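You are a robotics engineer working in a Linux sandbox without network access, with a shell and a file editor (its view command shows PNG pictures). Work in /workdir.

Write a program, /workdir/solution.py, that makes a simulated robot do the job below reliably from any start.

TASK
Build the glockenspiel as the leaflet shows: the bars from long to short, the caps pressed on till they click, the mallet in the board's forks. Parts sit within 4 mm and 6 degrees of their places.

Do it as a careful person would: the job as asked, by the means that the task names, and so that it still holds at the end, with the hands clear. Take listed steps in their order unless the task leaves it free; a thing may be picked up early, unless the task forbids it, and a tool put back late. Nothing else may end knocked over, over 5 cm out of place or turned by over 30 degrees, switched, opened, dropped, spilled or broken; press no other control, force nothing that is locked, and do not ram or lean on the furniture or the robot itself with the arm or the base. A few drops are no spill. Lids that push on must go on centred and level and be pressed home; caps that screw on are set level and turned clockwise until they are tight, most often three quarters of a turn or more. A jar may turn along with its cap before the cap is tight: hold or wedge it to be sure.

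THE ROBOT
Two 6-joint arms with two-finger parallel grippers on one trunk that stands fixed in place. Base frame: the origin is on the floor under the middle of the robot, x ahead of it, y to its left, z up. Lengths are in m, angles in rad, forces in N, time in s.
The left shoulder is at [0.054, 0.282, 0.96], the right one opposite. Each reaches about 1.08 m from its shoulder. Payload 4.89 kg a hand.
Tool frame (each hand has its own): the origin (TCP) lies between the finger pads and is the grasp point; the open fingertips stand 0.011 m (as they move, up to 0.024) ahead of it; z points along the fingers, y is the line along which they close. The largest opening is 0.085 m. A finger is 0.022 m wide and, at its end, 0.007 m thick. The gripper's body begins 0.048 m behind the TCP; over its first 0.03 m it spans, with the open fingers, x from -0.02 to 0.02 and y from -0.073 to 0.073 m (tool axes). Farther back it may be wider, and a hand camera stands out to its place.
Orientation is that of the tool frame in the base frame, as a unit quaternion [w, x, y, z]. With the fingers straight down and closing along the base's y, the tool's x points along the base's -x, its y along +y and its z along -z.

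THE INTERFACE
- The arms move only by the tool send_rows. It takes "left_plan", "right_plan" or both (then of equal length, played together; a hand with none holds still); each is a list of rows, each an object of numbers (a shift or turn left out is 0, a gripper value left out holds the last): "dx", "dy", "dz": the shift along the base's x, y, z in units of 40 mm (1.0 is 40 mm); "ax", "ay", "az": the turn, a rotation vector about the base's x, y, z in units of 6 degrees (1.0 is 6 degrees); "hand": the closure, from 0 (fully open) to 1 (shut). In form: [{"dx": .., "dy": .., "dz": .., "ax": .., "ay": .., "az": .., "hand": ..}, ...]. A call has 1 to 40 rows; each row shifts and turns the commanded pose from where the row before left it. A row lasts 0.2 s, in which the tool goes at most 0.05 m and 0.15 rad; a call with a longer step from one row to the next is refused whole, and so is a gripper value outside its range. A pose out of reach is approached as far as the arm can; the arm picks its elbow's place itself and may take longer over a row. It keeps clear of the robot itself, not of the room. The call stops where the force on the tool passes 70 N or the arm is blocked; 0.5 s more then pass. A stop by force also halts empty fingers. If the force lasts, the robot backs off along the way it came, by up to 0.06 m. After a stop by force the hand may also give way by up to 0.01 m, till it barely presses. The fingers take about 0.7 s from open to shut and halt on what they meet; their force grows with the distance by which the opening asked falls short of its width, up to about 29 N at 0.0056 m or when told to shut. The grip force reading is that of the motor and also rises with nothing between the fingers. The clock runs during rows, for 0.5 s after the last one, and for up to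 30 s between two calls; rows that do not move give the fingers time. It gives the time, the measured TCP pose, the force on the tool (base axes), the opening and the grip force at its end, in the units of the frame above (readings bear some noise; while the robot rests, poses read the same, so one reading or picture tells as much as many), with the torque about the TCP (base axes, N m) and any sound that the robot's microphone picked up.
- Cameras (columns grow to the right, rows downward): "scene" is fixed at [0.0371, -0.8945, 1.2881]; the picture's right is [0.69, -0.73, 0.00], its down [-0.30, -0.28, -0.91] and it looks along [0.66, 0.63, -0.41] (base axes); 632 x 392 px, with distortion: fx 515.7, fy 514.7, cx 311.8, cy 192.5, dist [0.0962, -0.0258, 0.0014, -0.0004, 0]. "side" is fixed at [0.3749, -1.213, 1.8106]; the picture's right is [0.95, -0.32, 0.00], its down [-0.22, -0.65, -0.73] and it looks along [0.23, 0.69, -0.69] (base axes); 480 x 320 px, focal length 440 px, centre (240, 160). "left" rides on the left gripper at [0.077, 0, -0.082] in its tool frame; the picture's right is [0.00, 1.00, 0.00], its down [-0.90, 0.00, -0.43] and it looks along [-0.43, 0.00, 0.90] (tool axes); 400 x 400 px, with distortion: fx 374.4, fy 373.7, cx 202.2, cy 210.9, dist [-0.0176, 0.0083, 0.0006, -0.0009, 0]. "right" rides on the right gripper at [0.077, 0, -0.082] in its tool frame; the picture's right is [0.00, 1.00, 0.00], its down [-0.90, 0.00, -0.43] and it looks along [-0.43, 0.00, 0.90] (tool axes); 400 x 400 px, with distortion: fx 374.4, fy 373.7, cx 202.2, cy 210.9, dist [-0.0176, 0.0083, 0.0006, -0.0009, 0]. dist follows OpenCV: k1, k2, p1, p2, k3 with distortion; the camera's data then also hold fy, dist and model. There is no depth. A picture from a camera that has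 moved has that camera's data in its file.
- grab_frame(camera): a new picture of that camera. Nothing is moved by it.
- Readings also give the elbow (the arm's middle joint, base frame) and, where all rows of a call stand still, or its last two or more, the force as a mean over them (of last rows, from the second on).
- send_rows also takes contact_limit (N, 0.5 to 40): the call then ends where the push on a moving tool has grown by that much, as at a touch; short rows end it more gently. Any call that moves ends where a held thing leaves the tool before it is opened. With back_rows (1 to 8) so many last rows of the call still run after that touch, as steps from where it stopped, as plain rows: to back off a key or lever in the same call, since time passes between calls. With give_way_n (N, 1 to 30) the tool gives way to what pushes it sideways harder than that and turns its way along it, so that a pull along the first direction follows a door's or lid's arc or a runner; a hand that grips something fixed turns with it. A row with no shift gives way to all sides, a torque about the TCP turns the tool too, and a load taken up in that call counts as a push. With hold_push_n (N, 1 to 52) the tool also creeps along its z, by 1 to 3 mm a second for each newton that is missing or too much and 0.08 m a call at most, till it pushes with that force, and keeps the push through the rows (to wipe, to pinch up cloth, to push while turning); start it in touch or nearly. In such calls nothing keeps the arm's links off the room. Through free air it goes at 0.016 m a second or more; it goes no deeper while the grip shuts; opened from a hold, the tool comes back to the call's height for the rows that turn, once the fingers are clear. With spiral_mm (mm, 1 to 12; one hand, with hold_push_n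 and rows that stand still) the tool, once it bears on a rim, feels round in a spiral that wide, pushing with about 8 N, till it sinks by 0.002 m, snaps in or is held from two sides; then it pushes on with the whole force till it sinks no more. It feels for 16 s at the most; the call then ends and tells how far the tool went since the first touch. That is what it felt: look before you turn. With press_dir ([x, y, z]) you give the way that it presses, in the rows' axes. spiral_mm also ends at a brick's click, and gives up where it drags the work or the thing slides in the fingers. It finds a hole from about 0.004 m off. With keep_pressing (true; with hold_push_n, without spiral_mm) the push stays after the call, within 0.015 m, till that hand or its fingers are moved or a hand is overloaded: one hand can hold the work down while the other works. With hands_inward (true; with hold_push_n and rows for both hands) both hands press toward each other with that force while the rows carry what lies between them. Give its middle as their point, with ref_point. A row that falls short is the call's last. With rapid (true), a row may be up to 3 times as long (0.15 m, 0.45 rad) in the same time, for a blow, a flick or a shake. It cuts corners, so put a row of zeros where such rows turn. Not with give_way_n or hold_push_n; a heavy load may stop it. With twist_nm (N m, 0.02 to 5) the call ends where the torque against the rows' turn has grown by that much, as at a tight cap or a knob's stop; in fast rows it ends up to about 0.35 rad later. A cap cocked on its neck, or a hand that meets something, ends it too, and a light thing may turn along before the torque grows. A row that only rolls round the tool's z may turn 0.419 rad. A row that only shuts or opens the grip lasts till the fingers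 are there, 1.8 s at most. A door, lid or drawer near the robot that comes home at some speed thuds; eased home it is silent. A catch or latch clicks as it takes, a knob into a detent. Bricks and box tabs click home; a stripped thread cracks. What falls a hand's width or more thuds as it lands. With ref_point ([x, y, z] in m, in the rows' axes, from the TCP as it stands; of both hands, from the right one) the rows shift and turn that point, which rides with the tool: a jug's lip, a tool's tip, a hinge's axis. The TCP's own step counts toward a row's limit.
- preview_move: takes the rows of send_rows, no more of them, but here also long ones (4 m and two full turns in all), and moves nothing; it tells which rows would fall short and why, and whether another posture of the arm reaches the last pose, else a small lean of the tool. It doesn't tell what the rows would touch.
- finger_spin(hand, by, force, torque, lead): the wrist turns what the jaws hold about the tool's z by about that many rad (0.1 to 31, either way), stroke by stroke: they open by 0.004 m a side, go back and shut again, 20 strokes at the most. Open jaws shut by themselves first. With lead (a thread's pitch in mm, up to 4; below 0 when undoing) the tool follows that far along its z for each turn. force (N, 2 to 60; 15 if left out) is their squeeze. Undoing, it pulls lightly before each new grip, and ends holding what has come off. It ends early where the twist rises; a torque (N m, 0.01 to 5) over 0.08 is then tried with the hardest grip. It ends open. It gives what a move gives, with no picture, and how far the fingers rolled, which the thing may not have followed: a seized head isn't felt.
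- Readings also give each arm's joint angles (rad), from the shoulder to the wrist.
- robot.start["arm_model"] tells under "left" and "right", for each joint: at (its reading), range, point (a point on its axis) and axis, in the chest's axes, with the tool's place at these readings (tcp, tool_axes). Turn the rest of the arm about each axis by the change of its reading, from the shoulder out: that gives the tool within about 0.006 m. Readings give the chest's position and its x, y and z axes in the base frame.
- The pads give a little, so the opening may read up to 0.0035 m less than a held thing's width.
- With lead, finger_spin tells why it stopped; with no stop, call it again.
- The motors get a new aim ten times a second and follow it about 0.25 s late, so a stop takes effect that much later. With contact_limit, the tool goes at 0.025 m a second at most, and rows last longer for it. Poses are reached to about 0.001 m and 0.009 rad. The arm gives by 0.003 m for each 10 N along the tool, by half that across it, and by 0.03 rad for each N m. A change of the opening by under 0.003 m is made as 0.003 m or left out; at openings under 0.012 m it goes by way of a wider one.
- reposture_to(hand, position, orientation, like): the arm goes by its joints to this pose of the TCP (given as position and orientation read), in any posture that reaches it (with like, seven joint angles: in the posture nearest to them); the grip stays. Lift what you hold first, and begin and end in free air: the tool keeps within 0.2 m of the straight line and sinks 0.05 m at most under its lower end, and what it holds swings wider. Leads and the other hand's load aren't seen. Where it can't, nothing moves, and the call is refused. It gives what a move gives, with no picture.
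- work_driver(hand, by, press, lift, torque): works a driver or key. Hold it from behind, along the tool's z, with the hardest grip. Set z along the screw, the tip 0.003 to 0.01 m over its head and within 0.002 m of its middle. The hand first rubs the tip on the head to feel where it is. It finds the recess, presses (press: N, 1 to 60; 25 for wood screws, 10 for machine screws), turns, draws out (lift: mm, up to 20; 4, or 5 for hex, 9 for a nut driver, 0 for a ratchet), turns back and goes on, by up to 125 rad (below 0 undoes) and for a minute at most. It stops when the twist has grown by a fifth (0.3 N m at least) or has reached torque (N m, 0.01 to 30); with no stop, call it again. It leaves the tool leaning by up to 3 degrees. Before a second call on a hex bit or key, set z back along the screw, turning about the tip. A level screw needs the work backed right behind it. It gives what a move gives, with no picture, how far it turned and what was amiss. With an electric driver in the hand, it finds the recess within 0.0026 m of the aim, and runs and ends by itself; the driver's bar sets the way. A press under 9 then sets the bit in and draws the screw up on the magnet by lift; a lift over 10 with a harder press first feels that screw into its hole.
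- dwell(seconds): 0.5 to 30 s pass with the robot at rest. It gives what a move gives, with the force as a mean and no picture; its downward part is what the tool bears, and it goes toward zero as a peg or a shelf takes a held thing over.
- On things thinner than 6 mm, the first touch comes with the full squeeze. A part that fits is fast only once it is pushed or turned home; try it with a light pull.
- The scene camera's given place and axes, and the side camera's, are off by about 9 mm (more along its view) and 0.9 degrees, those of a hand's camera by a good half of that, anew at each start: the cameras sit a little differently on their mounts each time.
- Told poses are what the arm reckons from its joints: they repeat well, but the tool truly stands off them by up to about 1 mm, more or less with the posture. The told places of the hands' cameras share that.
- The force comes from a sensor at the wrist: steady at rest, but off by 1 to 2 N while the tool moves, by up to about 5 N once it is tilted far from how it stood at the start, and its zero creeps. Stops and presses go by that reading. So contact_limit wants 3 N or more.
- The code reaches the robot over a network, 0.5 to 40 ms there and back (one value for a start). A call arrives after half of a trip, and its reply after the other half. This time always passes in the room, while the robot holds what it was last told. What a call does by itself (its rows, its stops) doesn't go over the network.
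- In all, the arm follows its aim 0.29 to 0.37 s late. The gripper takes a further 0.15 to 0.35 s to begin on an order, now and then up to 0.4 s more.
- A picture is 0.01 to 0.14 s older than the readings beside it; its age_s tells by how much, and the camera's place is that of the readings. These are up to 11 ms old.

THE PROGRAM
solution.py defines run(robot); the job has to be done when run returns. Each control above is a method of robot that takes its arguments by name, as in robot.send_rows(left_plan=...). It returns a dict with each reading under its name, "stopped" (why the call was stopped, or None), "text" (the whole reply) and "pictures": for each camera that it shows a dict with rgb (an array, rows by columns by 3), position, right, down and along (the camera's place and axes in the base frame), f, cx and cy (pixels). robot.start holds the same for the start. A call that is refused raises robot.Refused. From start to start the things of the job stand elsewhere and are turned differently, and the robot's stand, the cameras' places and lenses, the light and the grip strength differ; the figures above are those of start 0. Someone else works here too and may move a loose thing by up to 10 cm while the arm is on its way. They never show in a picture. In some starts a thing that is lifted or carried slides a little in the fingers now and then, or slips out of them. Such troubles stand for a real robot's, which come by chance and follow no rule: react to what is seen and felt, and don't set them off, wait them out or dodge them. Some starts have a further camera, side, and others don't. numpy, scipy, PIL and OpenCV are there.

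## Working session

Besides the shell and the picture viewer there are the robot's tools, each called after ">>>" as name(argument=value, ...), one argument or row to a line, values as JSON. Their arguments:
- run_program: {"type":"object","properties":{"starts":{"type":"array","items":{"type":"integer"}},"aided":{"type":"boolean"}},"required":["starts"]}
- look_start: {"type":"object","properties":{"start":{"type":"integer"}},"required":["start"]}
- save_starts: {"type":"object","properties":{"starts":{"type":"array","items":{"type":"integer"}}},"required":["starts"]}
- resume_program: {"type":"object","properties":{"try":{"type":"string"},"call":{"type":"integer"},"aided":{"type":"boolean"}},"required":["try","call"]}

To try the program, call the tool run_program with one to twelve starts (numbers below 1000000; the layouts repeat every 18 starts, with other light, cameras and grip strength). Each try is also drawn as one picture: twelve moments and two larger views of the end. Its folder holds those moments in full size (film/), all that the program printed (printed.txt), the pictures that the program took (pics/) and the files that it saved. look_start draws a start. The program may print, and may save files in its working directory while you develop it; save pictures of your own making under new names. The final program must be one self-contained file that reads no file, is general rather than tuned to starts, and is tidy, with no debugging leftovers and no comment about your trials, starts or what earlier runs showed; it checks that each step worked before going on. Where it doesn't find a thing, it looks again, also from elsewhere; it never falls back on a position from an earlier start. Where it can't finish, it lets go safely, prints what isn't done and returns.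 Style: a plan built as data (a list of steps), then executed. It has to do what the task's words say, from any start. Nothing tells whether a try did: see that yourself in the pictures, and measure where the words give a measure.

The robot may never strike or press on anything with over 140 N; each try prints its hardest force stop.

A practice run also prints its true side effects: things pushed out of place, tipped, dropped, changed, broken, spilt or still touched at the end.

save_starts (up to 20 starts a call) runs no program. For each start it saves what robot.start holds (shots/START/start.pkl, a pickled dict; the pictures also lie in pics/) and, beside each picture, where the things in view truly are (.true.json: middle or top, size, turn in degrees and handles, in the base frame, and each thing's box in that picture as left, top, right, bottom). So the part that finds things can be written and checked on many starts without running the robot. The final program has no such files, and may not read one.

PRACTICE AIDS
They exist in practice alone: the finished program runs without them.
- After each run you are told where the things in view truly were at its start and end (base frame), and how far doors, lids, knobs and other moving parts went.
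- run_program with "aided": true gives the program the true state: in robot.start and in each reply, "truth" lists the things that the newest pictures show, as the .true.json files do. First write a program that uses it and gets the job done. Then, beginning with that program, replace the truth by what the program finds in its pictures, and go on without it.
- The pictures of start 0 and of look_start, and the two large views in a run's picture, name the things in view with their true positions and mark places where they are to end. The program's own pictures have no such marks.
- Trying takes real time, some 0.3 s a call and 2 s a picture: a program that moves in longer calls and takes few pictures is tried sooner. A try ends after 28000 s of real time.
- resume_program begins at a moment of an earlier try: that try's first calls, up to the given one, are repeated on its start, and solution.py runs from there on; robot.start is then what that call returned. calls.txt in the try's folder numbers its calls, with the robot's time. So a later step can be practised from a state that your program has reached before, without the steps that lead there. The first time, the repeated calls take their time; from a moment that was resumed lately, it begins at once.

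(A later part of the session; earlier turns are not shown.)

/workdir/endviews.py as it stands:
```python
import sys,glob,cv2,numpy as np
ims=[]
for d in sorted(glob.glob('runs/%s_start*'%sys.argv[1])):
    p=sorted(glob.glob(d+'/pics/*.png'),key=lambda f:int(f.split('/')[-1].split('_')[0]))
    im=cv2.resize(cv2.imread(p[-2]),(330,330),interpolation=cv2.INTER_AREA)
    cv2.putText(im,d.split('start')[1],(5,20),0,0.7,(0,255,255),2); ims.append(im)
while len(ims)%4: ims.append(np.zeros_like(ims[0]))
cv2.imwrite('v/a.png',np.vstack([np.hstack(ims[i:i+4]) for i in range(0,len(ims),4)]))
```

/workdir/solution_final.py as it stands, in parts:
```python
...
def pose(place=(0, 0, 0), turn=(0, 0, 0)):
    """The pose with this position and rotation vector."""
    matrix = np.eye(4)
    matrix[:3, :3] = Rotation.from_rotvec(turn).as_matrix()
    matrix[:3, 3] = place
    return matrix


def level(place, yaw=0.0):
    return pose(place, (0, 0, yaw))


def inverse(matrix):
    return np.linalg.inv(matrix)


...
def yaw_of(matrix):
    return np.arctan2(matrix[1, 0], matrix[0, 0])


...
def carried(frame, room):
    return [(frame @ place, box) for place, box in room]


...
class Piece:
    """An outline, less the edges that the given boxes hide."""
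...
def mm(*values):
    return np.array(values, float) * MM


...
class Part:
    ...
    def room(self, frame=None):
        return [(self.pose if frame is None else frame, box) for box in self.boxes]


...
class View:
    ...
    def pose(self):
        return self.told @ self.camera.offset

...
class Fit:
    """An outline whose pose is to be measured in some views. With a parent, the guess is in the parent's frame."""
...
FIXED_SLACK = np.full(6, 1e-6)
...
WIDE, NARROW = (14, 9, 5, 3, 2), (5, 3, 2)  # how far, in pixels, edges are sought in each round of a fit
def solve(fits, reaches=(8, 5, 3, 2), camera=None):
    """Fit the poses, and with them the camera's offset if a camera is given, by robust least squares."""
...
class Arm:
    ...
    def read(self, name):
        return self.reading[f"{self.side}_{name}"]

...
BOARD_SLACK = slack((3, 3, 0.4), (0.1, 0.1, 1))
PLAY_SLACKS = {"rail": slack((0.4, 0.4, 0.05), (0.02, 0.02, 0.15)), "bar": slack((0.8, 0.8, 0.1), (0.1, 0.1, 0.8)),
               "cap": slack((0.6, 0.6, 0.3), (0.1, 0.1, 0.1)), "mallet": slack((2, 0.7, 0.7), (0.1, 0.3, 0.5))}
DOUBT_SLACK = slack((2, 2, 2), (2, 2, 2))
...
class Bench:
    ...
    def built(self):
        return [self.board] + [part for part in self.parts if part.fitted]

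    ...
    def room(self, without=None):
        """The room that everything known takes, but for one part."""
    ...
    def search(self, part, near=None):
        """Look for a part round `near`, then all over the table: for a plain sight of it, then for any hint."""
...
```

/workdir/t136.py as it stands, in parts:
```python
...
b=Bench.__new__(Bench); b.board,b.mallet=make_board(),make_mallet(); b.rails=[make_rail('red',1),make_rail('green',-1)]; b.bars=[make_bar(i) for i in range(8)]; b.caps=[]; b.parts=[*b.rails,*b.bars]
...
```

View /workdir/v/a.png

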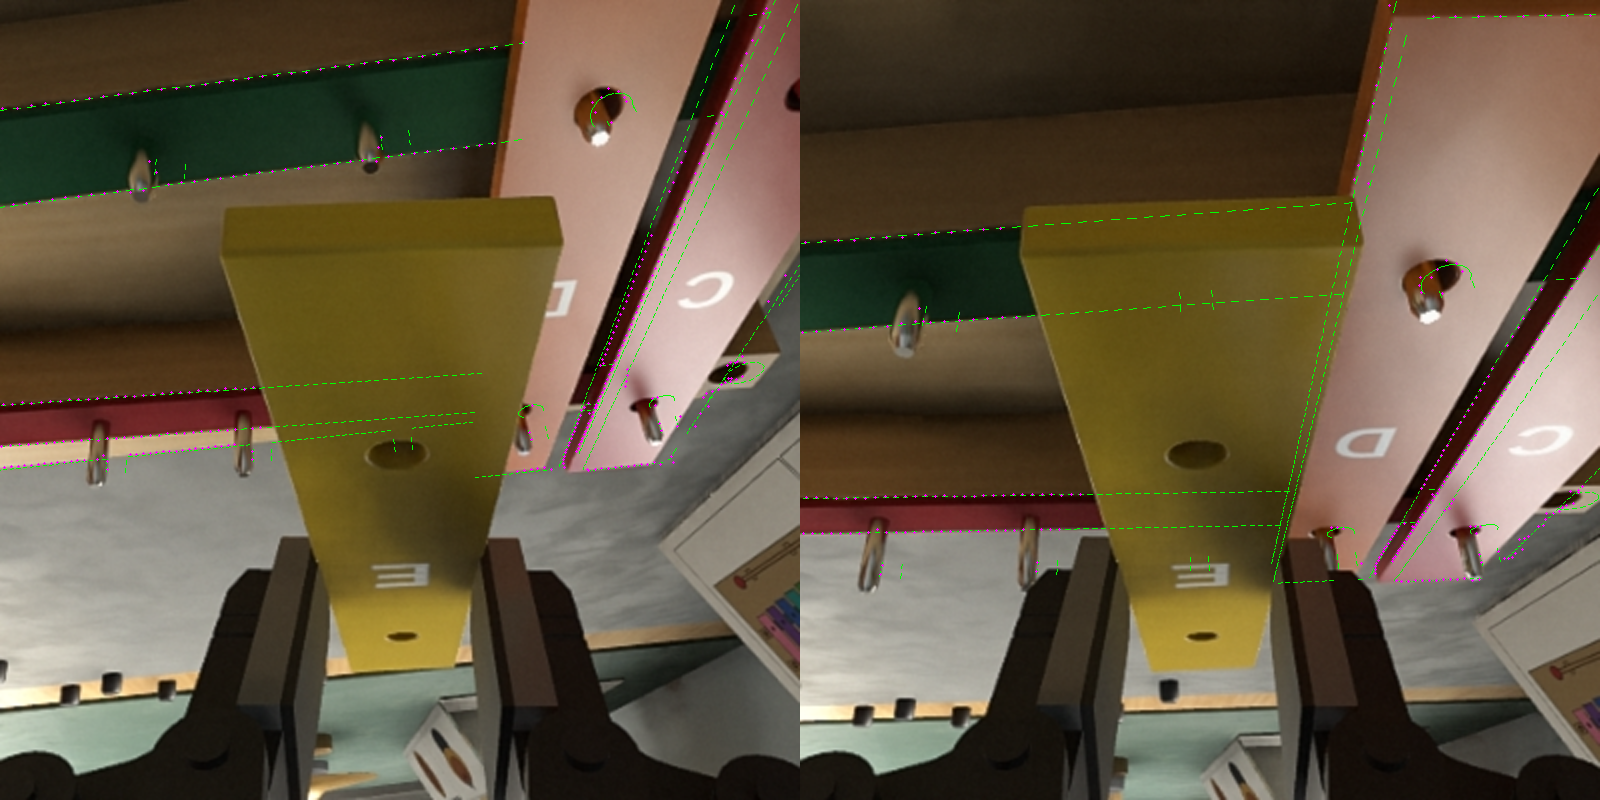

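```bash
cd /workdir && python3 - <<'E'
import glob,re,collections
H=collections.Counter(); L=[]
for f in glob.glob('runs/0[4-7]*/log.txt'):
    T=[l for l in open(f) if l.startswith('  track')]
    last=None
    for l in T[1::2] if int(f[5:8])>=42 else []:
        m=re.search(r'd \(([-\d. ]+)\|.*sup ([\d.]+)',l); d=[float(x) for x in m.group(1).split()]; s=float(m.group(2))
        far=(d[0]**2+d[1]**2)**.5>3
        H[(min(int(s*20)/20,0.75),far)]+=1
        if 0.45<=s<0.65: L.append(f[5:17]+l[7:110].rstrip())
print(sorted(H.items())); print('\n'.join(L[:25]))
E
grep -n "^LEANS\|^CANTS" src/*.py; sed -n 163,182p src/c_vision.py
```

```text
[((0.0, False), 16), ((0.0, True), 3), ((0.05, False), 23), ((0.05, True), 114), ((0.1, False), 21), ((0.1, True), 153), ((0.15, False), 24), ((0.15, True), 113), ((0.2, False), 20), ((0.2, True), 59), ((0.25, False), 9), ((0.25, True), 33), ((0.3, False), 13), ((0.3, True), 33), ((0.35, False), 15), ((0.35, True), 23), ((0.4, False), 3), ((0.4, True), 15), ((0.45, False), 5), ((0.45, True), 2), ((0.5, False), 5), ((0.5, True), 4), ((0.55, False), 7), ((0.55, True), 4), ((0.6, False), 16), ((0.6, True), 2), ((0.65, False), 5), ((0.65, True), 6), ((0.7, False), 13), ((0.75, False), 8190), ((0.75, True), 234)]
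049_start171 5 [214, 218] (880.2 -16.5 718.7|y-175.2 t0.1) d (-0.06 0.47 0.02|0.08 -0.01 0.02) sup 0.60
049_start171 5 [223, 227] (880.0 -15.6 719.2|y-175.3 t0.0) d (0.02 -0.31 0.58|-0.03 -0.03 0.05) sup 0.61
048_start222 7 [522] (797.3 69.7 718.9|y-90.2 t0.0) d (-1.90 -0.73 0.06|-0.01 -0.00 0.13) sup 0.54
044_start225 2 [69] (877.1 -16.1 720.9|y-175.0 t0.0) d (0.12 -0.02 -0.01|-0.00 -0.00 -0.02) sup 0.64
044_start225 2 [69, 71, 73, 75] (877.3 -16.1 720.8|y-174.9 t0.1) d (-0.15 0.08 -0.10|0.05 0.02 0.04) sup 0.59
044_start209 2 [102] (814.0 16.5 719.5|y-86.4 t0.0) d (-0.27 0.59 0.03|0.01 -0.00 -0.02) sup 0.63
044_start209 2 [135] (814.3 16.5 719.5|y-86.4 t0.0) d (-0.34 0.42 0.02|0.00 -0.00 0.01) sup 0.62
044_start209 2 [168] (814.1 16.4 719.5|y-86.4 t0.0) d (-0.19 0.32 0.03|0.01 -0.00 -0.03) sup 0.61
044_start209 2 [201] (814.1 16.2 719.5|y-86.4 t0.0) d (-0.05 0.27 0.02|0.00 -0.00 -0.02) sup 0.62
044_start209 2 [234] (814.0 16.6 719.4|y-86.3 t0.0) d (-0.65 0.27 0.01|0.00 0.00 0.02) sup 0.64
073_start100 1 [36, 34, 38, 44] (708.3 -374.1 718.7|y-178.1 t0.0) d (-2.85 1.68 0.00|0.00 0.03 -2.08) sup 0.48
044_start212 2 [69] (885.7 -46.8 719.3|y85.3 t0.0) d (-1.13 0.53 0.02|0.00 -0.00 0.11) sup 0.52
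044_start212 2 [69, 71, 73, 75] (886.1 -45.4 719.7|y85.3 t0.1) d (1.45 -0.27 0.41|0.09 0.03 -0.06) sup 0.56
044_start207 5 [277] (878.5 -16.2 719.1|y-175.2 t0.1) d (-0.58 0.10 -0.79|-0.07 -0.08 -0.15) sup 0.64
044_start207 5 [601] (878.9 -16.1 719.3|y-175.2 t0.1) d (-0.69 -0.08 -0.67|-0.07 -0.01 -0.16) sup 0.60
044_start207 5 [642] (874.8 -17.2 718.9|y-175.1 t0.1) d (3.42 0.86 -0.98|-0.08 0.01 -0.04) sup 0.54
044_start207 5 [682] (874.9 -17.0 718.9|y-175.2 t0.1) d (3.56 0.35 -1.05|-0.12 0.01 -0.11) sup 0.55
044_start207 5 [723] (879.1 -16.6 719.2|y-175.2 t0.1) d (-0.69 0.50 -0.77|-0.09 -0.03 -0.19) sup 0.58
044_start207 5 [764] (875.1 -17.1 718.8|y-175.3 t0.1) d (3.22 0.42 -1.10|-0.11 -0.01 -0.22) sup 0.52
044_start207 5 [805] (875.2 -17.1 719.0|y-175.2 t0.1) d (3.09 0.38 -0.91|-0.08 -0.02 -0.19) sup 0.53
044_start207 5 [846] (875.2 -17.2 718.9|y-175.3 t0.1) d (3.13 0.87 -1.04|-0.07 -0.01 -0.20) sup 0.52
045_start211 2 [70] (788.1 69.3 719.4|y-88.3 t0.0) d (-0.10 -0.01 0.02|0.00 -0.00 -0.15) sup 0.46
045_start211 2 [70, 72, 74, 76] (788.1 69.6 719.7|y-88.3 t0.0) d (-0.32 -0.07 0.32|-0.02 -0.02 0.02) sup 0.49
045_start225 2 [69, 71, 73, 75] (876.9 -16.4 720.3|y-175.0 t0.1) d (-0.01 0.23 -0.62|0.00 0.07 0.03) sup 0.61
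045_start225 6 [309] (876.9 -17.9 719.0|y-175.2 t0.1) d (-0.35 0.83 -0.66|-0.12 -0.01 -0.19) sup 0.64
src/f_grasps.py:5:LEANS = np.arange(-15, 46, 5) * DEG
src/f_grasps.py:6:CANTS = np.array([0, -6, 6, -12, 12, -17, 17, -22, 22]) * DEG

    colour, inside, clear = profile(view.linear), profile(view.cue(cue)), sample(view.free, track) > 0.99
    change = np.linalg.norm(colour[:, 2:] - colour[:, :-2], axis=2)
    strength = change[:, 3:-3]
    contrast, drop = 3.5 * strength / (colour.mean(2)[:, 4:-4] + 0.02), inside[:, 1:-7] - inside[:, 7:-1]
    if cue == "any":
        drop = contrast
    elif cue in COLOURS and reach <= 5:  # the edge stays where a sheen washes the colour out or the ground shares it
        own = np.maximum(inside, profile(view.cue("sheen")))[:, 1:-7]
        drop = np.maximum(drop, own * np.minimum(contrast, 0.6))
    steps = steps[4:-4]
    usable = clear[:, :-8] & clear[:, 8:]
    score = usable * np.clip(drop, 0, 1) * strength ** 0.3 * np.exp(-0.5 * (steps / reach) ** 2)
    rows, best = np.arange(len(pixels)), score.argmax(1)
    around = np.arange(-2, 3)
    weights = change[rows[:, None], best[:, None] + 3 + around] ** 3 + 1e-9
    offset = steps[best] + 0.5 * weights @ around / weights.sum(1)
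    visible = usable[:, len(steps) // 2]
    return offset, visible & (drop[rows, best] > 0.25) & (score[rows, best] > 0), visible
```

```bash
cd /workdir && cmp solution.py solution_final.py && echo same && wc solution.py && ls src && python3 endviews.py 074 && cp v/a.png v/a074.png && python3 endviews.py 075 && cp v/a.png v/a075.png
```

```text
same
  2302  14195 111186 solution.py
a_kit.py
b_parts.py
c_vision.py
d_finding.py
e_arms.py
f_grasps.py
f_turning.py
g_bench.py
h_build.py
```

```bash
cd /workdir && cat t136.py && grep -n "def track" -A75 src/g_bench.py && grep -n "def align" -A70 src/h_build.py
```

```text
from dev import *
from t130 import pic,B
D='runs/075_start279'
pics=[pic(n,'left',D) for n in (12,14,17,19,22)]
cam=Camera(); views=[mkview(p,cam) for p in pics]; cam.gains=grey_balance(pics)
fit=Fit(B.outline,level((0.877,-0.016,0.72),np.radians(-175)),slack((10,10,20),(0.05,0.05,3)),views)
solve([fit],(20,14,10,6,4),cam)
pads=[Fit([Pads(0.085)],v.told@inverse(MOUNT),FIXED_SLACK,[View(v.picture,cam)]) for v in views]
solve([fit,*pads],(12,8,5,3,2,2),cam); print(fmt(fit.pose),fit.support,cam.gains)
b=Bench.__new__(Bench); b.board,b.mallet=make_board(),make_mallet(); b.rails=[make_rail('red',1),make_rail('green',-1)]; b.bars=[make_bar(i) for i in range(8)]; b.caps=[]; b.parts=[*b.rails,*b.bars]
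class A: table=fit.pose[2,3]
b.busy=A; b.board.pose=fit.pose
for p in b.parts[:4]: p.pose=fit.pose@p.seat; p.fitted=True
Y=b.bars[2]
def held(n,z):
    v=mkview(pic(n,'left',D),cam,0.025)
    g=raised(b.goal(Y),z); f=max((measure(Y.outline,raised(g,dz*MM),slack((9,9,9),(2,3,2)),[v],(30,24,*WIDE)) for dz in (-10,0,10)),key=lambda f:f.support)
    print(n,'held',fmt(f.pose),'%.2f'%f.support); return v.behind(Y.room(f.pose))
v1,v2=held(212,0.05),held(215,0.02)
for vs in([v1],[v1,v2],[v2]):
    fits=b.measure_built(vs,fit.pose,())
    print(len(vs),'sup %.2f'%(sum(f.found for f in fits.values())/sum(f.visible for f in fits.values())),fd(fits[b.board].off),[(p.name,round(f.found),round(f.visible)) for p,f in fits.items()])
save([draw(v,[(f.outline,f.pose) for f in fits.values()],sc=1.5 and 2) for v in (v1,v2)],2)
423:    def track(self, views, doubted=(), elsewhere=()):
424-        """Measure the instrument where it was, or at the one of some other poses that the views bear out best.
425-
426-        Gives each part's fit, or None if the views don't show it there.
427-        """
428-        def support(fits):
429-            sure = [fit for part, fit in fits.items() if part not in doubted]
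430-            return sum(fit.found for fit in sure) / max(33, sum(fit.visible for fit in sure))
431-
432-        fits = max((self.measure_built(views, guess, doubted) for guess in (self.board.pose, *elsewhere)), key=support)
433-        if support(fits) < 0.6:
434-            return None
435-        for part, fit in fits.items():
436-            part.pose = fit.pose
437-        return fits
438-
439-    def follow_board(self, views):
440-        """Measure the instrument, also where it has been moved since it was last seen."""
441-        was = self.board.pose
442-        views = showing(views, was[:3, 3], most=4)
443-        spotted = [guess if guess[:2, 0] @ was[:2, 0] > 0 else turned(guess, np.pi)
444-                   for guess in spot(self.board.patches[0], views, was[:3, 3], 0.4, most=2, least=0.1)]
445-        if not self.track(views, elsewhere=spotted):
446-            raise Trouble("the board isn't to be seen")
447-
448-    def goal(self, part):
449-        """Where the part belongs now: bars and caps go by the pins, the rest by the board."""
450-        seat = self.board.pose @ part.seat
451-        if part.kind in ("bar", "cap") and all(rail.fitted for rail in self.rails):
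452-            index = (self.bars if part.kind == "bar" else self.caps).index(part)
453-            back, front = (apply(rail.pose, mm(PIN_XS[index], 0, FELT_TOP)) for rail in self.rails)
454-            if part.kind == "cap":
455-                return level(back + BAR_TOP * MM * UP, yaw_of(seat))
456-            return level((back + front) / 2, np.arctan2(*(back - front)[1::-1]))
457-        return seat
151:    def align(self):
152-        """Bring the held part right over its seat, measuring both in the same pictures."""
153-        bench, grasp, arm = self.bench, self.grasp, self.grasp.arm
154-        first = self.seat(50 * MM) @ inverse(grasp.held)
155-        if grasp.part.kind in FIRST_SIGHTS:
156-            aim = apply(self.seat(), FIRST_SIGHTS[grasp.part.kind])
157-            first = shifted(first, aim - apply(first @ arm.mount, (0, -0.04, 0.24)))
158-        bench.travel(arm, bench.aloft(first, grasp.load), grasp.load)
159-        views = []
160-        for _ in range(4):
161-            views = views[:1] + [self.see_held()]
162-            if not bench.track(views):
163-                raise Trouble("the board isn't where it was")
164-            aside, up = self.miss(POISE)
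165-            if aside < 0.9 * MM and up < 3 * MM:
166-                return
167-            target = self.seat(POISE) @ inverse(grasp.held)
168-            if aside > 10 * MM:
169-                bench.travel(arm, raised(target, 25 * MM), grasp.load)
170-            arm.settle(target, apply(grasp.held, corners(grasp.part.boxes[0])))
171-
172-    def lower(self):
173-        """Lower the held part onto its pegs or pins; tells whether it went on."""
174-        grasp, arm, drop = self.grasp, self.grasp.arm, DROPS[self.grasp.part.kind]
175-        arm.move(raised(arm.tool, self.seat(drop)[2, 3] - grasp.pose[2, 3]), contact_limit=TOUCH)
176-        if grasp.part.kind == "cap":
177-            if self.miss(0)[1] > 6 * MM:
178-                arm.send([{}] * 6, hold_push_n=FEEL_PUSH, press_dir=DOWN, spiral_mm=3)
179-                self.bench.track([self.see_held()])
180-            aside, up = self.miss(0)
181-            return arm.snapped or (self.holding() and aside < 4.5 * MM and up < 6 * MM)
182-        self.see_held()
183-        aside, up = self.miss(drop)
184-        return aside < 2.5 * MM + apart(grasp.nudge, 0) and up < 4 * MM
185-
186-    def release(self):
187-        """Open the fingers a little and draw them up."""
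188-        arm = self.grasp.arm
189-        arm.grip(max(self.grasp.width, arm.opening, 8 * MM) + RELEASE_SPARE)
190-        self.grasp, self.left_at = None, self.grasp.pose[:3, 3]
191-        arm.move(withdrawn(arm.tool, 50 * MM), pace=0.4)
192-
193-    def inspect(self, part, arm):
194-        """Tells whether the part is seen on its seat: from where the hand is, or else from round about."""
195-        bench, goal = self.bench, self.bench.goal(part)
196-        views = [arm.look()]
197-        for looks in ([], SEAT_LOOKS):
198-            part.pose, part.fitted = goal, True
199-            fits = bench.track(views + bench.tour(arm, looks, goal[:3, 3]), doubted=[part])
200-            if fits and sits_right(part, fits[part]):
201-                return True
202-        part.pose, part.fitted = None, False
203-        return False
204-
205-    def fit(self, part):
206-        if part.fitted:
207-            return
208-        self.pick(part)
209-        for arm in self.bench.arms:
210-            arm.snapped = False
211-        arm = self.grasp.arm
212-        for self.grasp.nudge in NUDGES:
213-            self.align()
214-            if self.lower():
215-                break
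216-        else:
217-            raise Trouble(f"the {part.name} won't go on")
218-        self.release()
219-        if not self.inspect(part, arm):
220-            raise Trouble(f"the {part.name} doesn't sit right")
221-
```

View /workdir/v/a074.png

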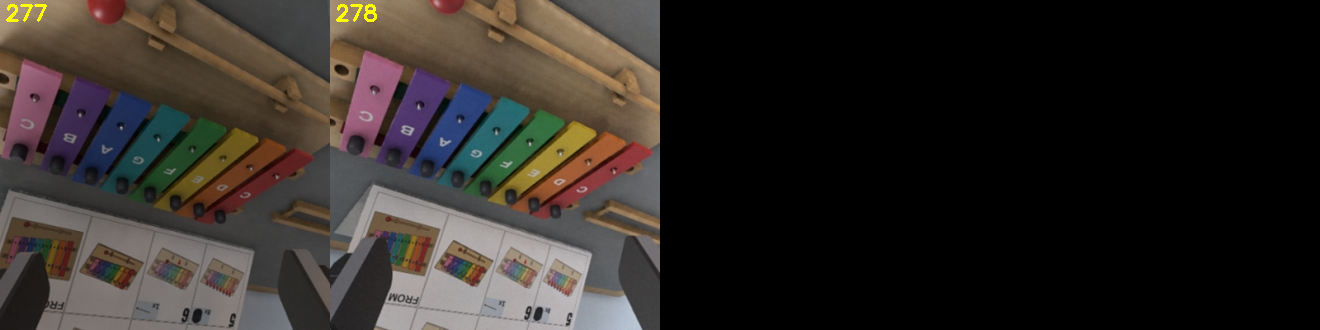

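View /workdir/v/a075.png

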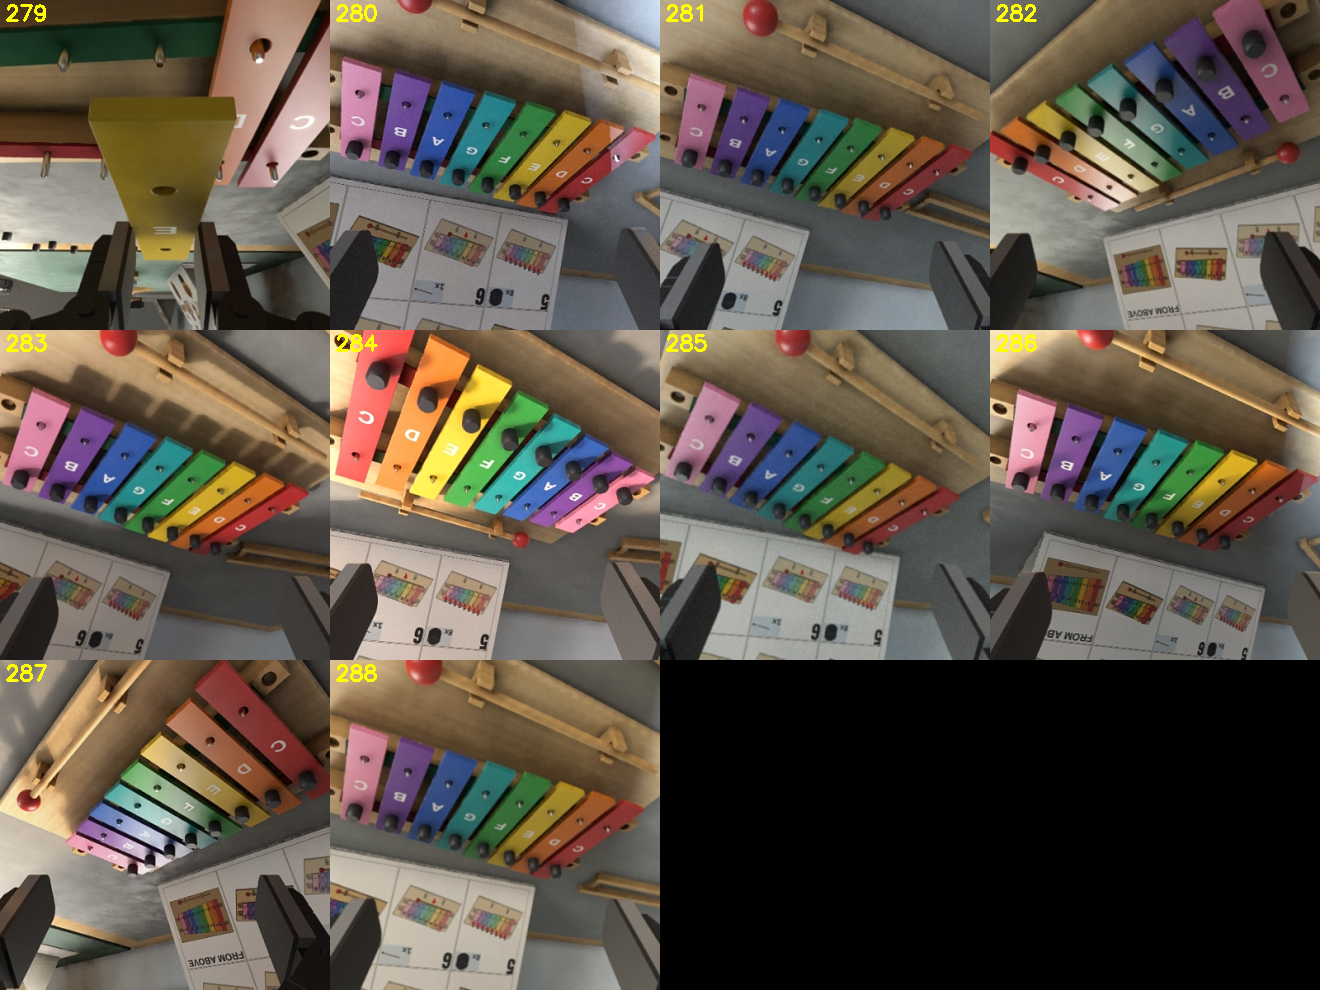

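```bash
cd /workdir && sed -n 385,438p src/g_bench.py && sed -n 1,150p src/h_build.py && grep -n "^WIDE\|^NARROW" src/*.py && grep -n "misses" src/*.py && time python3 t136.py
```

```text
            if self.examine(part):
                return True
        return False

    def search(self, part, near=None):
        """Look for a part round `near`, then all over the table: for a plain sight of it, then for any hint."""
        frame = self.facing(self.board.pose[:3, 3])
        places = [apply(frame, (ahead, aside, 0)) for ahead in (-0.14, 0.1) for aside in (-0.4, -0.2, 0, 0.2, 0.4)]
        looks = []
        if near is not None:
            places.sort(key=lambda place: apart(place, near))
            looks += product(SEARCH_SLANTS, [np.r_[near[:2], self.table]], [HINT])
        looks += [*product(SEARCH_SLANTS[:1], places, [EVIDENCE[part.kind]]), *product(SEARCH_SLANTS, places, [HINT])]
        for (yaw, lean), place, evidence in looks:
            arm = self.nearer_arm(place)
            view = self.look_at(arm, place, 0.34, arm.sign * yaw * DEG, lean * DEG)
            if view and self.follow_up(part, view, place, evidence):
                return
        raise Trouble(f"the {part.name} is nowhere to be seen")

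    # ------------------------------------------------------------ the instrument

    def measure_built(self, views, guess, doubted):
        """Fits for the board and all that is on it: first as one rigid thing, then each part within its play."""
        def outline(part):
            others = [box for other in self.built if other is not part for box in other.room()]
            return [Piece(part.outline, carried(inverse(part.pose), others))]

        board = Fit(outline(self.board), level((*guess[:2, 3], self.table), yaw_of(guess)), BOARD_SLACK, views)
        fits = {part: Fit(outline(part), part.seat, FIXED_SLACK, views, board) for part in self.built[1:]}
        solve([board, *fits.values()], WIDE[:3])
        for part, fit in fits.items():
            fit.slack = DOUBT_SLACK if part in doubted else PLAY_SLACKS[part.kind]
        solve([board, *fits.values()], NARROW)
        if self.mallet in doubted:
            aim_stick(fits[self.mallet], 8 * DEG, 6 * DEG, bias=0.3)
        return {self.board: board, **fits}

    def track(self, views, doubted=(), elsewhere=()):
        """Measure the instrument where it was, or at the one of some other poses that the views bear out best.

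        Gives each part's fit, or None if the views don't show it there.
        """
        def support(fits):
            sure = [fit for part, fit in fits.items() if part not in doubted]
            return sum(fit.found for fit in sure) / max(33, sum(fit.visible for fit in sure))

        fits = max((self.measure_built(views, guess, doubted) for guess in (self.board.pose, *elsewhere)), key=support)
        if support(fits) < 0.6:
            return None
        for part, fit in fits.items():
            part.pose = fit.pose
        return fits



# ---------------------------------------------------------------- building

POISE = 22 * MM
TOUCH, HEAVIEST = 5.0, 4.0
FEEL_PUSH, CAP_PUSH = 12.0, 52.0
DOWN = [0, 0, -1]
# Shifts to try where a part won't go on: first along it, where the camera tells its place least well.
NUDGES = [mm(x, y, 0) for x, y in ((0, 0), (0, 0), (1.5, 0), (-1.5, 0), (0, 1.5), (0, -1.5))]
# Where, from its seat, the camera first looks for a part over whose seat little of the instrument shows.
FIRST_SIGHTS = {"rail": mm(-PEG_X, 0, 0), "mallet": mm(60, 45, 0)}
HELD_SLACKS = {"rail": slack((2, 0.7, 0.7), (0.5, 1.5, 0.5)), "bar": slack((3, 0.7, 1.5), (1.5, 3, 0.7)),
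               "cap": slack((3, 0.7, 0.4), (1, 2, 0.01)), "mallet": slack((3, 0.4, 2), (0.01, 3, 0.3))}


def sits_right(part, fit):
    most = slack((3, 2.5, 4), (90, 2.6, 1.6)) if part.kind == "mallet" else slack((3, 3, 3), (4, 3, 4))
    return bool(fit.good(0.65 if part.kind == "bar" else 0.5, 10) and np.all(np.abs(fit.off) < most))


class Builder:
    """Takes the parts and fits them, one at a time."""

    def __init__(self, bench):
        self.bench = bench
        self.grasp = None
        self.taken_from = None  # the pose that the last part had when it was taken
        self.left_at = None  # the place where it left the hand

    # ------------------------------------------------------------ taking a part

    def easiest_grasp(self, part):
        """A grasp for the part, or None; of the caps, which are all alike, for the nearest upright one."""
        bench, goal = self.bench, self.bench.goal(part)
        alike = [cap for cap in bench.loose_caps if bench.stands_upright(cap)] if part.kind == "cap" else [part]
        for place in sorted((other.pose for other in alike), key=lambda place: apart(place[:3, 3], goal[:3, 3])):
            other = next(other for other in bench.parts if other.pose is place)
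            other.pose, part.pose = part.pose, place
            if grasp := plan_grasp(part, goal, bench.arms, bench.room(without=part)):
                return grasp
        return None

    def turning_grasp(self, part):
        bench = self.bench
        return plan_turning(part, bench.clearings(part), bench.arms, bench.room(without=part))

    def homing_grasp(self, part):
        """A grasp that lays a part back where it first lay, which leaves more ways to hold it; or None."""
        bench, home = self.bench, part.rack_pose
        if home is None or apart(home[:3, 3], part.pose[:3, 3]) < 5 * MM:
            return None
        if grasp := plan_grasp(part, home, bench.arms, bench.room(without=part)):
            grasp.path = [turned(home, grasp.seat_turn) @ inverse(grasp.held)]
        return grasp

    def choose(self, part):
        """A grasp that seats the part if there is one, or else one that lays it down better; or None."""
        if part.kind == "cap":
            if not (grasp := self.easiest_grasp(part)):
                self.retrieve(part)
            return grasp or self.easiest_grasp(part)
        if part.pose is None or part.handled and not self.bench.look_round(part):
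            self.bench.search(part, self.left_at)
        lies_right = not part.face_down and tilt_of(part.pose) < 25 * DEG
        return lies_right and (self.easiest_grasp(part) or self.homing_grasp(part)) or self.turning_grasp(part)

    def approach(self, grasp):
        arm, part = grasp.arm, grasp.part
        part.pose = turned(part.pose, grasp.pick_turn)
        arm.misses.append(part.pose @ inverse(grasp.held))
        self.bench.travel(arm, self.bench.aloft(arm.misses[-1]), opening=grasp.opening)
        arm.misses.pop()

    def pick(self, part):
        """Take the part in hand, turning it first if it lies wrong."""
        for _ in range(7):
            if not (grasp := self.choose(part)):
                self.draw_out(part)
                continue
            self.approach(grasp)
            view = grasp.arm.look()
            if not self.bench.confirm(part, view):
                continue
            in_doubt = part.kind == "bar" and part.handled and part.flips < 2 and not grasp.path
            if in_doubt and not shows_letter(part.pose, view):
                part.face_down = True
                continue
            self.grab(grasp)
            if not grasp.path:
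                return self.see_held()
            self.turn_over()
        raise Trouble(f"the {part.name} can't be got to lie right")

    def grab(self, grasp):
        """Go down on the part from above, shut the fingers on it, and feel that it comes up alone."""
        arm, part = grasp.arm, grasp.part
        tool = part.pose @ inverse(grasp.held)
        self.bench.forget_stand(part)
        arm.misses.append(tool)
        arm.move(withdrawn(tool, 30 * MM))
        unladen = arm.burden
        if arm.move(tool, contact_limit=TOUCH) and np.linalg.norm((arm.tool - tool)[:3, 3]) > 2.5 * MM:
            raise Trouble(f"the fingers met something on their way to the {part.name}")
        arm.grip(0.0)
        grasp.held = inverse(arm.tool) @ part.pose
        self.grasp, self.taken_from = grasp, part.pose
        part.pose, part.handled, part.face_down = None, True, False
        if not self.holding():
            self.release()
            raise Trouble(f"the fingers didn't shut on the {part.name}")
        arm.move(raised(tool, 12 * MM), pace=0.3)
        if arm.burden - unladen > HEAVIEST or not self.holding():
            arm.move(tool, pace=0.3, contact_limit=TOUCH)
            self.release()
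            raise Trouble(f"the {part.name} didn't come up as it should")
        arm.misses.pop()

    def holding(self):
        grasp = self.grasp
        return (2 * MM if grasp.may_turn else grasp.width - 4.5 * MM) < grasp.arm.opening < grasp.width + 3 * MM

    def see_held(self):
        """Measure how the part lies in the hand; gives the view, less what the part hides."""
        grasp, part = self.grasp, self.grasp.part
        if not self.holding():
            raise Trouble(f"the {part.name} isn't in the hand")
        view = grasp.arm.look()
        stayed, slid = (measure(part.outline, grasp.pose, HELD_SLACKS[part.kind], [view], reaches)
                        for reaches in (NARROW, (24, *WIDE)))
        fit = slid if slid.support > stayed.support + 0.04 and slid.found > stayed.found else stayed
        if fit.good(0.7, 7):
            grasp.held = inverse(grasp.arm.tool) @ fit.pose
        elif part.kind in ("rail", "bar"):  # a cap may not show on a dark ground, nor a ball behind the fingers
            raise Trouble(f"the {part.name} doesn't lie in the hand as it should")
        return view.behind(part.room(grasp.pose))

    # ------------------------------------------------------------ seating it

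    def seat(self, height=0.0):
        """The pose that the held part has when it is this high over its seat."""
        grasp = self.grasp
        return raised(turned(self.bench.goal(grasp.part), grasp.seat_turn) @ pose(grasp.nudge), height)

    def miss(self, height):
        """How far the held part's corners are from where they would be this high over its seat: aside, and up."""
        ends = corners(self.grasp.part.boxes[0])
        off = apply(self.grasp.pose, ends) - apply(self.seat(height), ends)
        return apart(off, 0).max(), np.abs(off[:, 2]).max()

src/c_vision.py:284:WIDE, NARROW = (14, 9, 5, 3, 2), (5, 3, 2)  # how far, in pixels, edges are sought in each round of a fit
src/c_vision.py:193:    def misses(self, view, frame):
src/c_vision.py:199:        return self.weights[np.abs(self.misses(view, frame)) < np.maximum(1.2, half_mm)]
src/c_vision.py:292:    def add(misses, weights, slopes):
src/c_vision.py:295:        pull[chosen] += slope.T @ (weights * misses)
src/c_vision.py:313:                    misses = sighting.misses(view, fit.pose)
src/c_vision.py:314:                    add(misses, sighting.weights / (1 + (misses / scale) ** 2) ** 2,
src/e_arms.py:38:        self.misses = []  # tool poses at which a part wasn't got
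src/f_grasps.py:105:    return sum(30 * max(0, 1 - unlike(miss)) for miss in arm.misses)
src/h_build.py:71:        arm.misses.append(part.pose @ inverse(grasp.held))
src/h_build.py:72:        self.bench.travel(arm, self.bench.aloft(arm.misses[-1]), opening=grasp.opening)
src/h_build.py:73:        arm.misses.pop()
src/h_build.py:100:        arm.misses.append(tool)
src/h_build.py:117:        arm.misses.pop()
(876.0 -16.3 718.4 | yaw -174.99 tilt 0.06) 0.9677291056408286 [0.9774775 0.983871  1.0426357]
212 held (925.2 -31.7 799.6 | yaw -84.93 tilt 3.59) 0.98
215 held (929.4 -30.0 772.0 | yaw -84.53 tilt 0.16) 1.00
1 sup 0.62 (-4.07 0.28 0.14 | -0.01 0.03 0.01) [('board', 22, 29), ('red rail', 61, 77), ('green rail', 75, 91), ('red bar', 60, 129), ('orange bar', 42, 95)]
2 sup 0.59 (-4.00 -0.22 0.58 | -0.05 0.03 0.07) [('board', 22, 29), ('red rail', 125, 153), ('green rail', 107, 129), ('red bar', 75, 230), ('orange bar', 80, 147)]
1 sup 0.68 (-4.35 -0.06 0.69 | 0.01 0.06 0.14) [('board', 0, 0), ('red rail', 61, 75), ('green rail', 31, 38), ('red bar', 54, 99), ('orange bar', 56, 84)]
real	0m3.061s
user	0m3.051s
sys	0m0.138s
```

```bash
cd /workdir && cat > t137.py <<'EOF'
exec(open('t136.py').read().split("for vs in")[0])
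def mb(self, views, guess, doubted, first):
    def outline(part):
        others = [box for other in self.built if other is not part for box in other.room()]
        return [Piece(part.outline, carried(inverse(part.pose), others))]
    board = Fit(outline(self.board), level((*guess[:2, 3], self.table), yaw_of(guess)), BOARD_SLACK, views)
    fits = {part: Fit(outline(part), part.seat, FIXED_SLACK, views, board) for part in self.built[1:]}
    if first: solve([board, *fits.values()], first)
    for part, fit in fits.items():
        fit.slack = DOUBT_SLACK if part in doubted else PLAY_SLACKS[part.kind]
    solve([board, *fits.values()], NARROW)
    return {self.board: board, **fits}
for vs in([v1],[v1,v2],[v2]):
  for first in (WIDE[:3],(5,3),(3,),(30,20,14,9,5)):
    for dx in (0,4,-4,8,-8):
      g=fit.pose@pose(mm(dx,0,0))
      fits=mb(b,vs,g,(),first)
      off=(inverse(fit.pose)@fits[b.board].pose)[:3,3]*1000
      print(len(vs),first,dx,'sup %.2f'%(sum(f.found for f in fits.values())/sum(f.visible for f in fits.values())),off.round(1),[(round(f.found),round(f.visible)) for p,f in fits.items()])
EOF
python3 t137.py; grep -n "BOARD_SLACK =\|PLAY_SLACKS =" -A2 src/*.py; python3 - <<'EOF'
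import glob
print(glob.glob('/workdir/runs/075_start279/*'))
EOF
grep -n -i "board\|bar" runs/075_start279/printed.txt | head -30
```

```text
(876.0 -16.3 718.4 | yaw -174.99 tilt 0.06) 0.9677291056408286 [0.9774775 0.983871  1.0426357]
212 held (925.2 -31.7 799.6 | yaw -84.93 tilt 3.59) 0.98
215 held (929.4 -30.0 772.0 | yaw -84.53 tilt 0.16) 1.00
1 (14, 9, 5) 0 sup 0.62 [-4.1  0.3  0.1] [(22, 29), (61, 77), (75, 91), (60, 129), (42, 95)]
1 (14, 9, 5) 4 sup 0.51 [ 6.6  0.6 -0.1] [(22, 38), (50, 74), (64, 83), (56, 148), (10, 54)]
1 (14, 9, 5) -4 sup 0.62 [-4.1  0.3  0.2] [(22, 29), (61, 77), (76, 91), (60, 129), (42, 95)]
1 (14, 9, 5) 8 sup 0.50 [ 6.9  0.7 -0.2] [(20, 37), (50, 74), (64, 83), (51, 148), (9, 48)]
1 (14, 9, 5) -8 sup 0.62 [-4.2  0.3  0.1] [(22, 29), (61, 77), (76, 91), (59, 129), (42, 95)]
1 (5, 3) 0 sup 0.94 [-0.6  0.1  0.2] [(29, 30), (73, 77), (79, 89), (131, 136), (55, 58)]
1 (5, 3) 4 sup 0.59 [2.7 0.4 0. ] [(20, 34), (56, 74), (73, 86), (78, 143), (4, 56)]
1 (5, 3) -4 sup 0.62 [-4.1  0.3  0.1] [(22, 30), (62, 78), (76, 91), (61, 129), (42, 95)]
1 (5, 3) 8 sup 0.52 [ 6.9  0.7 -0.1] [(21, 38), (50, 74), (64, 83), (58, 148), (10, 47)]
1 (5, 3) -8 sup 0.51 [-8.6  0.1  0.2] [(23, 27), (55, 76), (72, 96), (24, 118), (38, 100)]
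1 (3,) 0 sup 0.94 [-0.6  0.1  0.2] [(29, 30), (73, 77), (79, 89), (131, 136), (55, 58)]
1 (3,) 4 sup 0.54 [ 3.5  0.7 -0.1] [(21, 35), (57, 74), (71, 86), (58, 143), (5, 56)]
1 (3,) -4 sup 0.62 [-4.1  0.3  0.1] [(22, 30), (62, 78), (75, 91), (61, 129), (42, 95)]
1 (3,) 8 sup 0.43 [ 7.5  0.7 -0.2] [(20, 37), (51, 74), (64, 83), (22, 148), (10, 46)]
1 (3,) -8 sup 0.51 [-8.6  0.1  0.2] [(22, 27), (55, 76), (72, 96), (23, 119), (39, 100)]
1 (30, 20, 14, 9, 5) 0 sup 0.62 [-4.1  0.3  0.2] [(22, 29), (61, 77), (75, 91), (60, 129), (42, 95)]
1 (30, 20, 14, 9, 5) 4 sup 0.62 [-4.   0.3  0.2] [(22, 29), (61, 77), (75, 91), (60, 129), (42, 95)]
1 (30, 20, 14, 9, 5) -4 sup 0.62 [-4.1  0.3  0.1] [(22, 29), (62, 77), (75, 91), (60, 129), (42, 95)]
1 (30, 20, 14, 9, 5) 8 sup 0.43 [ 7.5  0.8 -0.2] [(20, 37), (50, 74), (64, 83), (23, 148), (11, 46)]
1 (30, 20, 14, 9, 5) -8 sup 0.62 [-4.2  0.3  0.1] [(22, 29), (61, 77), (75, 91), (60, 129), (42, 95)]
2 (14, 9, 5) 0 sup 0.59 [-4.  -0.2  0.6] [(22, 29), (125, 153), (107, 129), (75, 230), (80, 147)]
2 (14, 9, 5) 4 sup 0.52 [ 6.3 -0.2  0.5] [(22, 38), (107, 154), (97, 122), (106, 269), (28, 109)]
2 (14, 9, 5) -4 sup 0.59 [-4.2 -0.2  0.6] [(22, 29), (126, 153), (103, 128), (75, 229), (80, 146)]
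2 (14, 9, 5) 8 sup 0.52 [ 6.4 -0.1  0.5] [(21, 36), (108, 153), (95, 122), (106, 269), (28, 111)]
2 (14, 9, 5) -8 sup 0.60 [-4.3 -0.2  0.5] [(22, 29), (126, 153), (107, 129), (76, 230), (81, 147)]
2 (5, 3) 0 sup 0.95 [-0.5 -0.2  0.5] [(29, 30), (147, 154), (115, 129), (236, 241), (131, 142)]
2 (5, 3) 4 sup 0.57 [ 3.  -0.2  0.6] [(21, 33), (121, 152), (104, 125), (132, 256), (15, 123)]
2 (5, 3) -4 sup 0.60 [-4.  -0.3  0.7] [(22, 29), (124, 154), (108, 128), (78, 230), (78, 146)]
2 (5, 3) 8 sup 0.54 [5.3 0.1 0.4] [(20, 35), (118, 152), (99, 123), (107, 268), (30, 117)]
2 (5, 3) -8 sup 0.48 [-8.2 -0.3  0.7] [(23, 27), (109, 147), (100, 134), (40, 209), (82, 228)]
2 (3,) 0 sup 0.95 [-0.5 -0.2  0.5] [(29, 30), (147, 154), (115, 129), (236, 241), (131, 142)]
2 (3,) 4 sup 0.57 [3.4 0.1 0.4] [(20, 34), (116, 151), (105, 126), (133, 256), (16, 121)]
2 (3,) -4 sup 0.60 [-4.  -0.3  0.7] [(22, 29), (124, 154), (108, 128), (77, 230), (81, 147)]
2 (3,) 8 sup 0.42 [ 8.5 -0.1  0.5] [(22, 39), (103, 154), (96, 121), (41, 281), (30, 102)]
2 (3,) -8 sup 0.47 [-8.1 -0.3  0.7] [(23, 27), (109, 147), (99, 134), (38, 208), (82, 228)]
2 (30, 20, 14, 9, 5) 0 sup 0.59 [-4.1 -0.2  0.6] [(22, 29), (125, 153), (104, 129), (76, 230), (79, 147)]
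2 (30, 20, 14, 9, 5) 4 sup 0.59 [-4.1 -0.2  0.6] [(22, 29), (125, 153), (105, 129), (77, 230), (79, 147)]
2 (30, 20, 14, 9, 5) -4 sup 0.60 [-4.2 -0.2  0.6] [(22, 29), (125, 153), (107, 128), (76, 230), (80, 147)]
2 (30, 20, 14, 9, 5) 8 sup 0.52 [ 6.9 -0.1  0.5] [(21, 38), (103, 153), (94, 122), (106, 268), (30, 105)]
2 (30, 20, 14, 9, 5) -8 sup 0.60 [-4.3 -0.2  0.5] [(22, 29), (126, 153), (108, 129), (75, 229), (81, 147)]
1 (14, 9, 5) 0 sup 0.68 [-4.4 -0.1  0.7] [(0, 0), (61, 75), (31, 38), (54, 99), (56, 84)]
1 (14, 9, 5) 4 sup 0.52 [ 5.7  1.3 -0.1] [(0, 0), (57, 78), (30, 39), (52, 121), (16, 61)]
1 (14, 9, 5) -4 sup 0.69 [-4.4 -0.1  0.7] [(0, 0), (61, 75), (31, 37), (54, 99), (56, 84)]
1 (14, 9, 5) 8 sup 0.52 [ 5.8  1.3 -0.1] [(0, 0), (57, 78), (30, 39), (52, 122), (16, 61)]
1 (14, 9, 5) -8 sup 0.69 [-4.4 -0.1  0.7] [(0, 0), (61, 75), (31, 37), (54, 99), (56, 84)]
1 (5, 3) 0 sup 0.96 [-0.5  0.3  0.4] [(0, 0), (73, 77), (35, 39), (106, 106), (79, 84)]
1 (5, 3) 4 sup 0.46 [4.4 1.1 0. ] [(0, 0), (57, 77), (34, 41), (33, 121), (15, 63)]
1 (5, 3) -4 sup 0.68 [-4.4  0.   0.7] [(0, 0), (61, 75), (31, 38), (54, 98), (53, 84)]
1 (5, 3) 8 sup 0.52 [ 5.7  1.4 -0.1] [(0, 0), (59, 79), (33, 42), (52, 121), (15, 61)]
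1 (5, 3) -8 sup 0.45 [-8.3  0.4  0.4] [(0, 0), (55, 71), (30, 39), (19, 91), (46, 132)]
1 (3,) 0 sup 0.96 [-0.5  0.3  0.4] [(0, 0), (73, 77), (35, 39), (105, 106), (79, 84)]
1 (3,) 4 sup 0.46 [4.  1.  0.1] [(0, 0), (59, 77), (33, 41), (36, 121), (11, 65)]
1 (3,) -4 sup 0.67 [-4.4 -0.   0.7] [(0, 0), (61, 75), (31, 38), (54, 99), (53, 84)]
1 (3,) 8 sup 0.39 [ 7.2  1.1 -0. ] [(0, 0), (53, 79), (31, 40), (17, 131), (20, 61)]
1 (3,) -8 sup 0.45 [-8.3  0.4  0.4] [(0, 0), (55, 71), (30, 39), (19, 91), (46, 132)]
1 (30, 20, 14, 9, 5) 0 sup 0.68 [-4.4 -0.   0.7] [(0, 0), (61, 75), (31, 38), (54, 99), (55, 84)]
1 (30, 20, 14, 9, 5) 4 sup 0.68 [-4.3 -0.   0.7] [(0, 0), (61, 75), (31, 38), (54, 98), (55, 84)]
1 (30, 20, 14, 9, 5) -4 sup 0.68 [-4.4 -0.1  0.7] [(0, 0), (61, 75), (31, 37), (54, 99), (56, 84)]
1 (30, 20, 14, 9, 5) 8 sup 0.51 [ 5.8  1.3 -0.1] [(0, 0), (55, 78), (30, 39), (52, 122), (16, 61)]
1 (30, 20, 14, 9, 5) -8 sup 0.69 [-4.4 -0.1  0.7] [(0, 0), (62, 75), (31, 37), (54, 99), (56, 84)]
src/g_bench.py:23:BOARD_SLACK = slack((3, 3, 0.4), (0.1, 0.1, 1))
src/g_bench.py:24:PLAY_SLACKS = {"rail": slack((0.4, 0.4, 0.05), (0.02, 0.02, 0.15)), "bar": slack((0.8, 0.8, 0.1), (0.1, 0.1, 0.8)),
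src/g_bench.py-25-               "cap": slack((0.6, 0.6, 0.3), (0.1, 0.1, 0.1)), "mallet": slack((2, 0.7, 0.7), (0.1, 0.3, 0.5))}
src/g_bench.py-26-DOUBT_SLACK = slack((2, 2, 2), (2, 2, 2))
['/workdir/runs/075_start279/film', '/workdir/runs/075_start279/calls.txt', '/workdir/runs/075_start279/solution.py', '/workdir/runs/075_start279/printed.txt', '/workdir/runs/075_start279/pics', '/workdir/runs/075_start279/film.png']
1:Trying to fit the yellow bar: the board isn't where it was.
2:Trying to fit the yellow bar: the board isn't where it was.
3:Trying to fit the yellow bar: the board isn't where it was.
4:Trying to fit the yellow bar: the board isn't where it was.
5:Trying to fit the yellow bar: the board isn't where it was.
6:Trying to fit the yellow bar: the board isn't where it was.
7:Trying to fit the yellow bar: the board isn't where it was.
8:Not done: fit the yellow bar; fit the green bar; fit the teal bar; fit the blue bar; fit the purple bar; fit the pink bar; fit the red bar's cap; press the red bar's cap home; fit the orange bar's cap; press the orange bar's cap home; fit the yellow bar's cap; press the yellow bar's cap home; fit the green bar's cap; press the green bar's cap home; fit the teal bar's cap; press the teal bar's cap home; fit the blue bar's cap; press the blue bar's cap home; fit the purple bar's cap; press the purple bar's cap home; fit the pink bar's cap; press the pink bar's cap home; fit the mallet; check the instrument
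```

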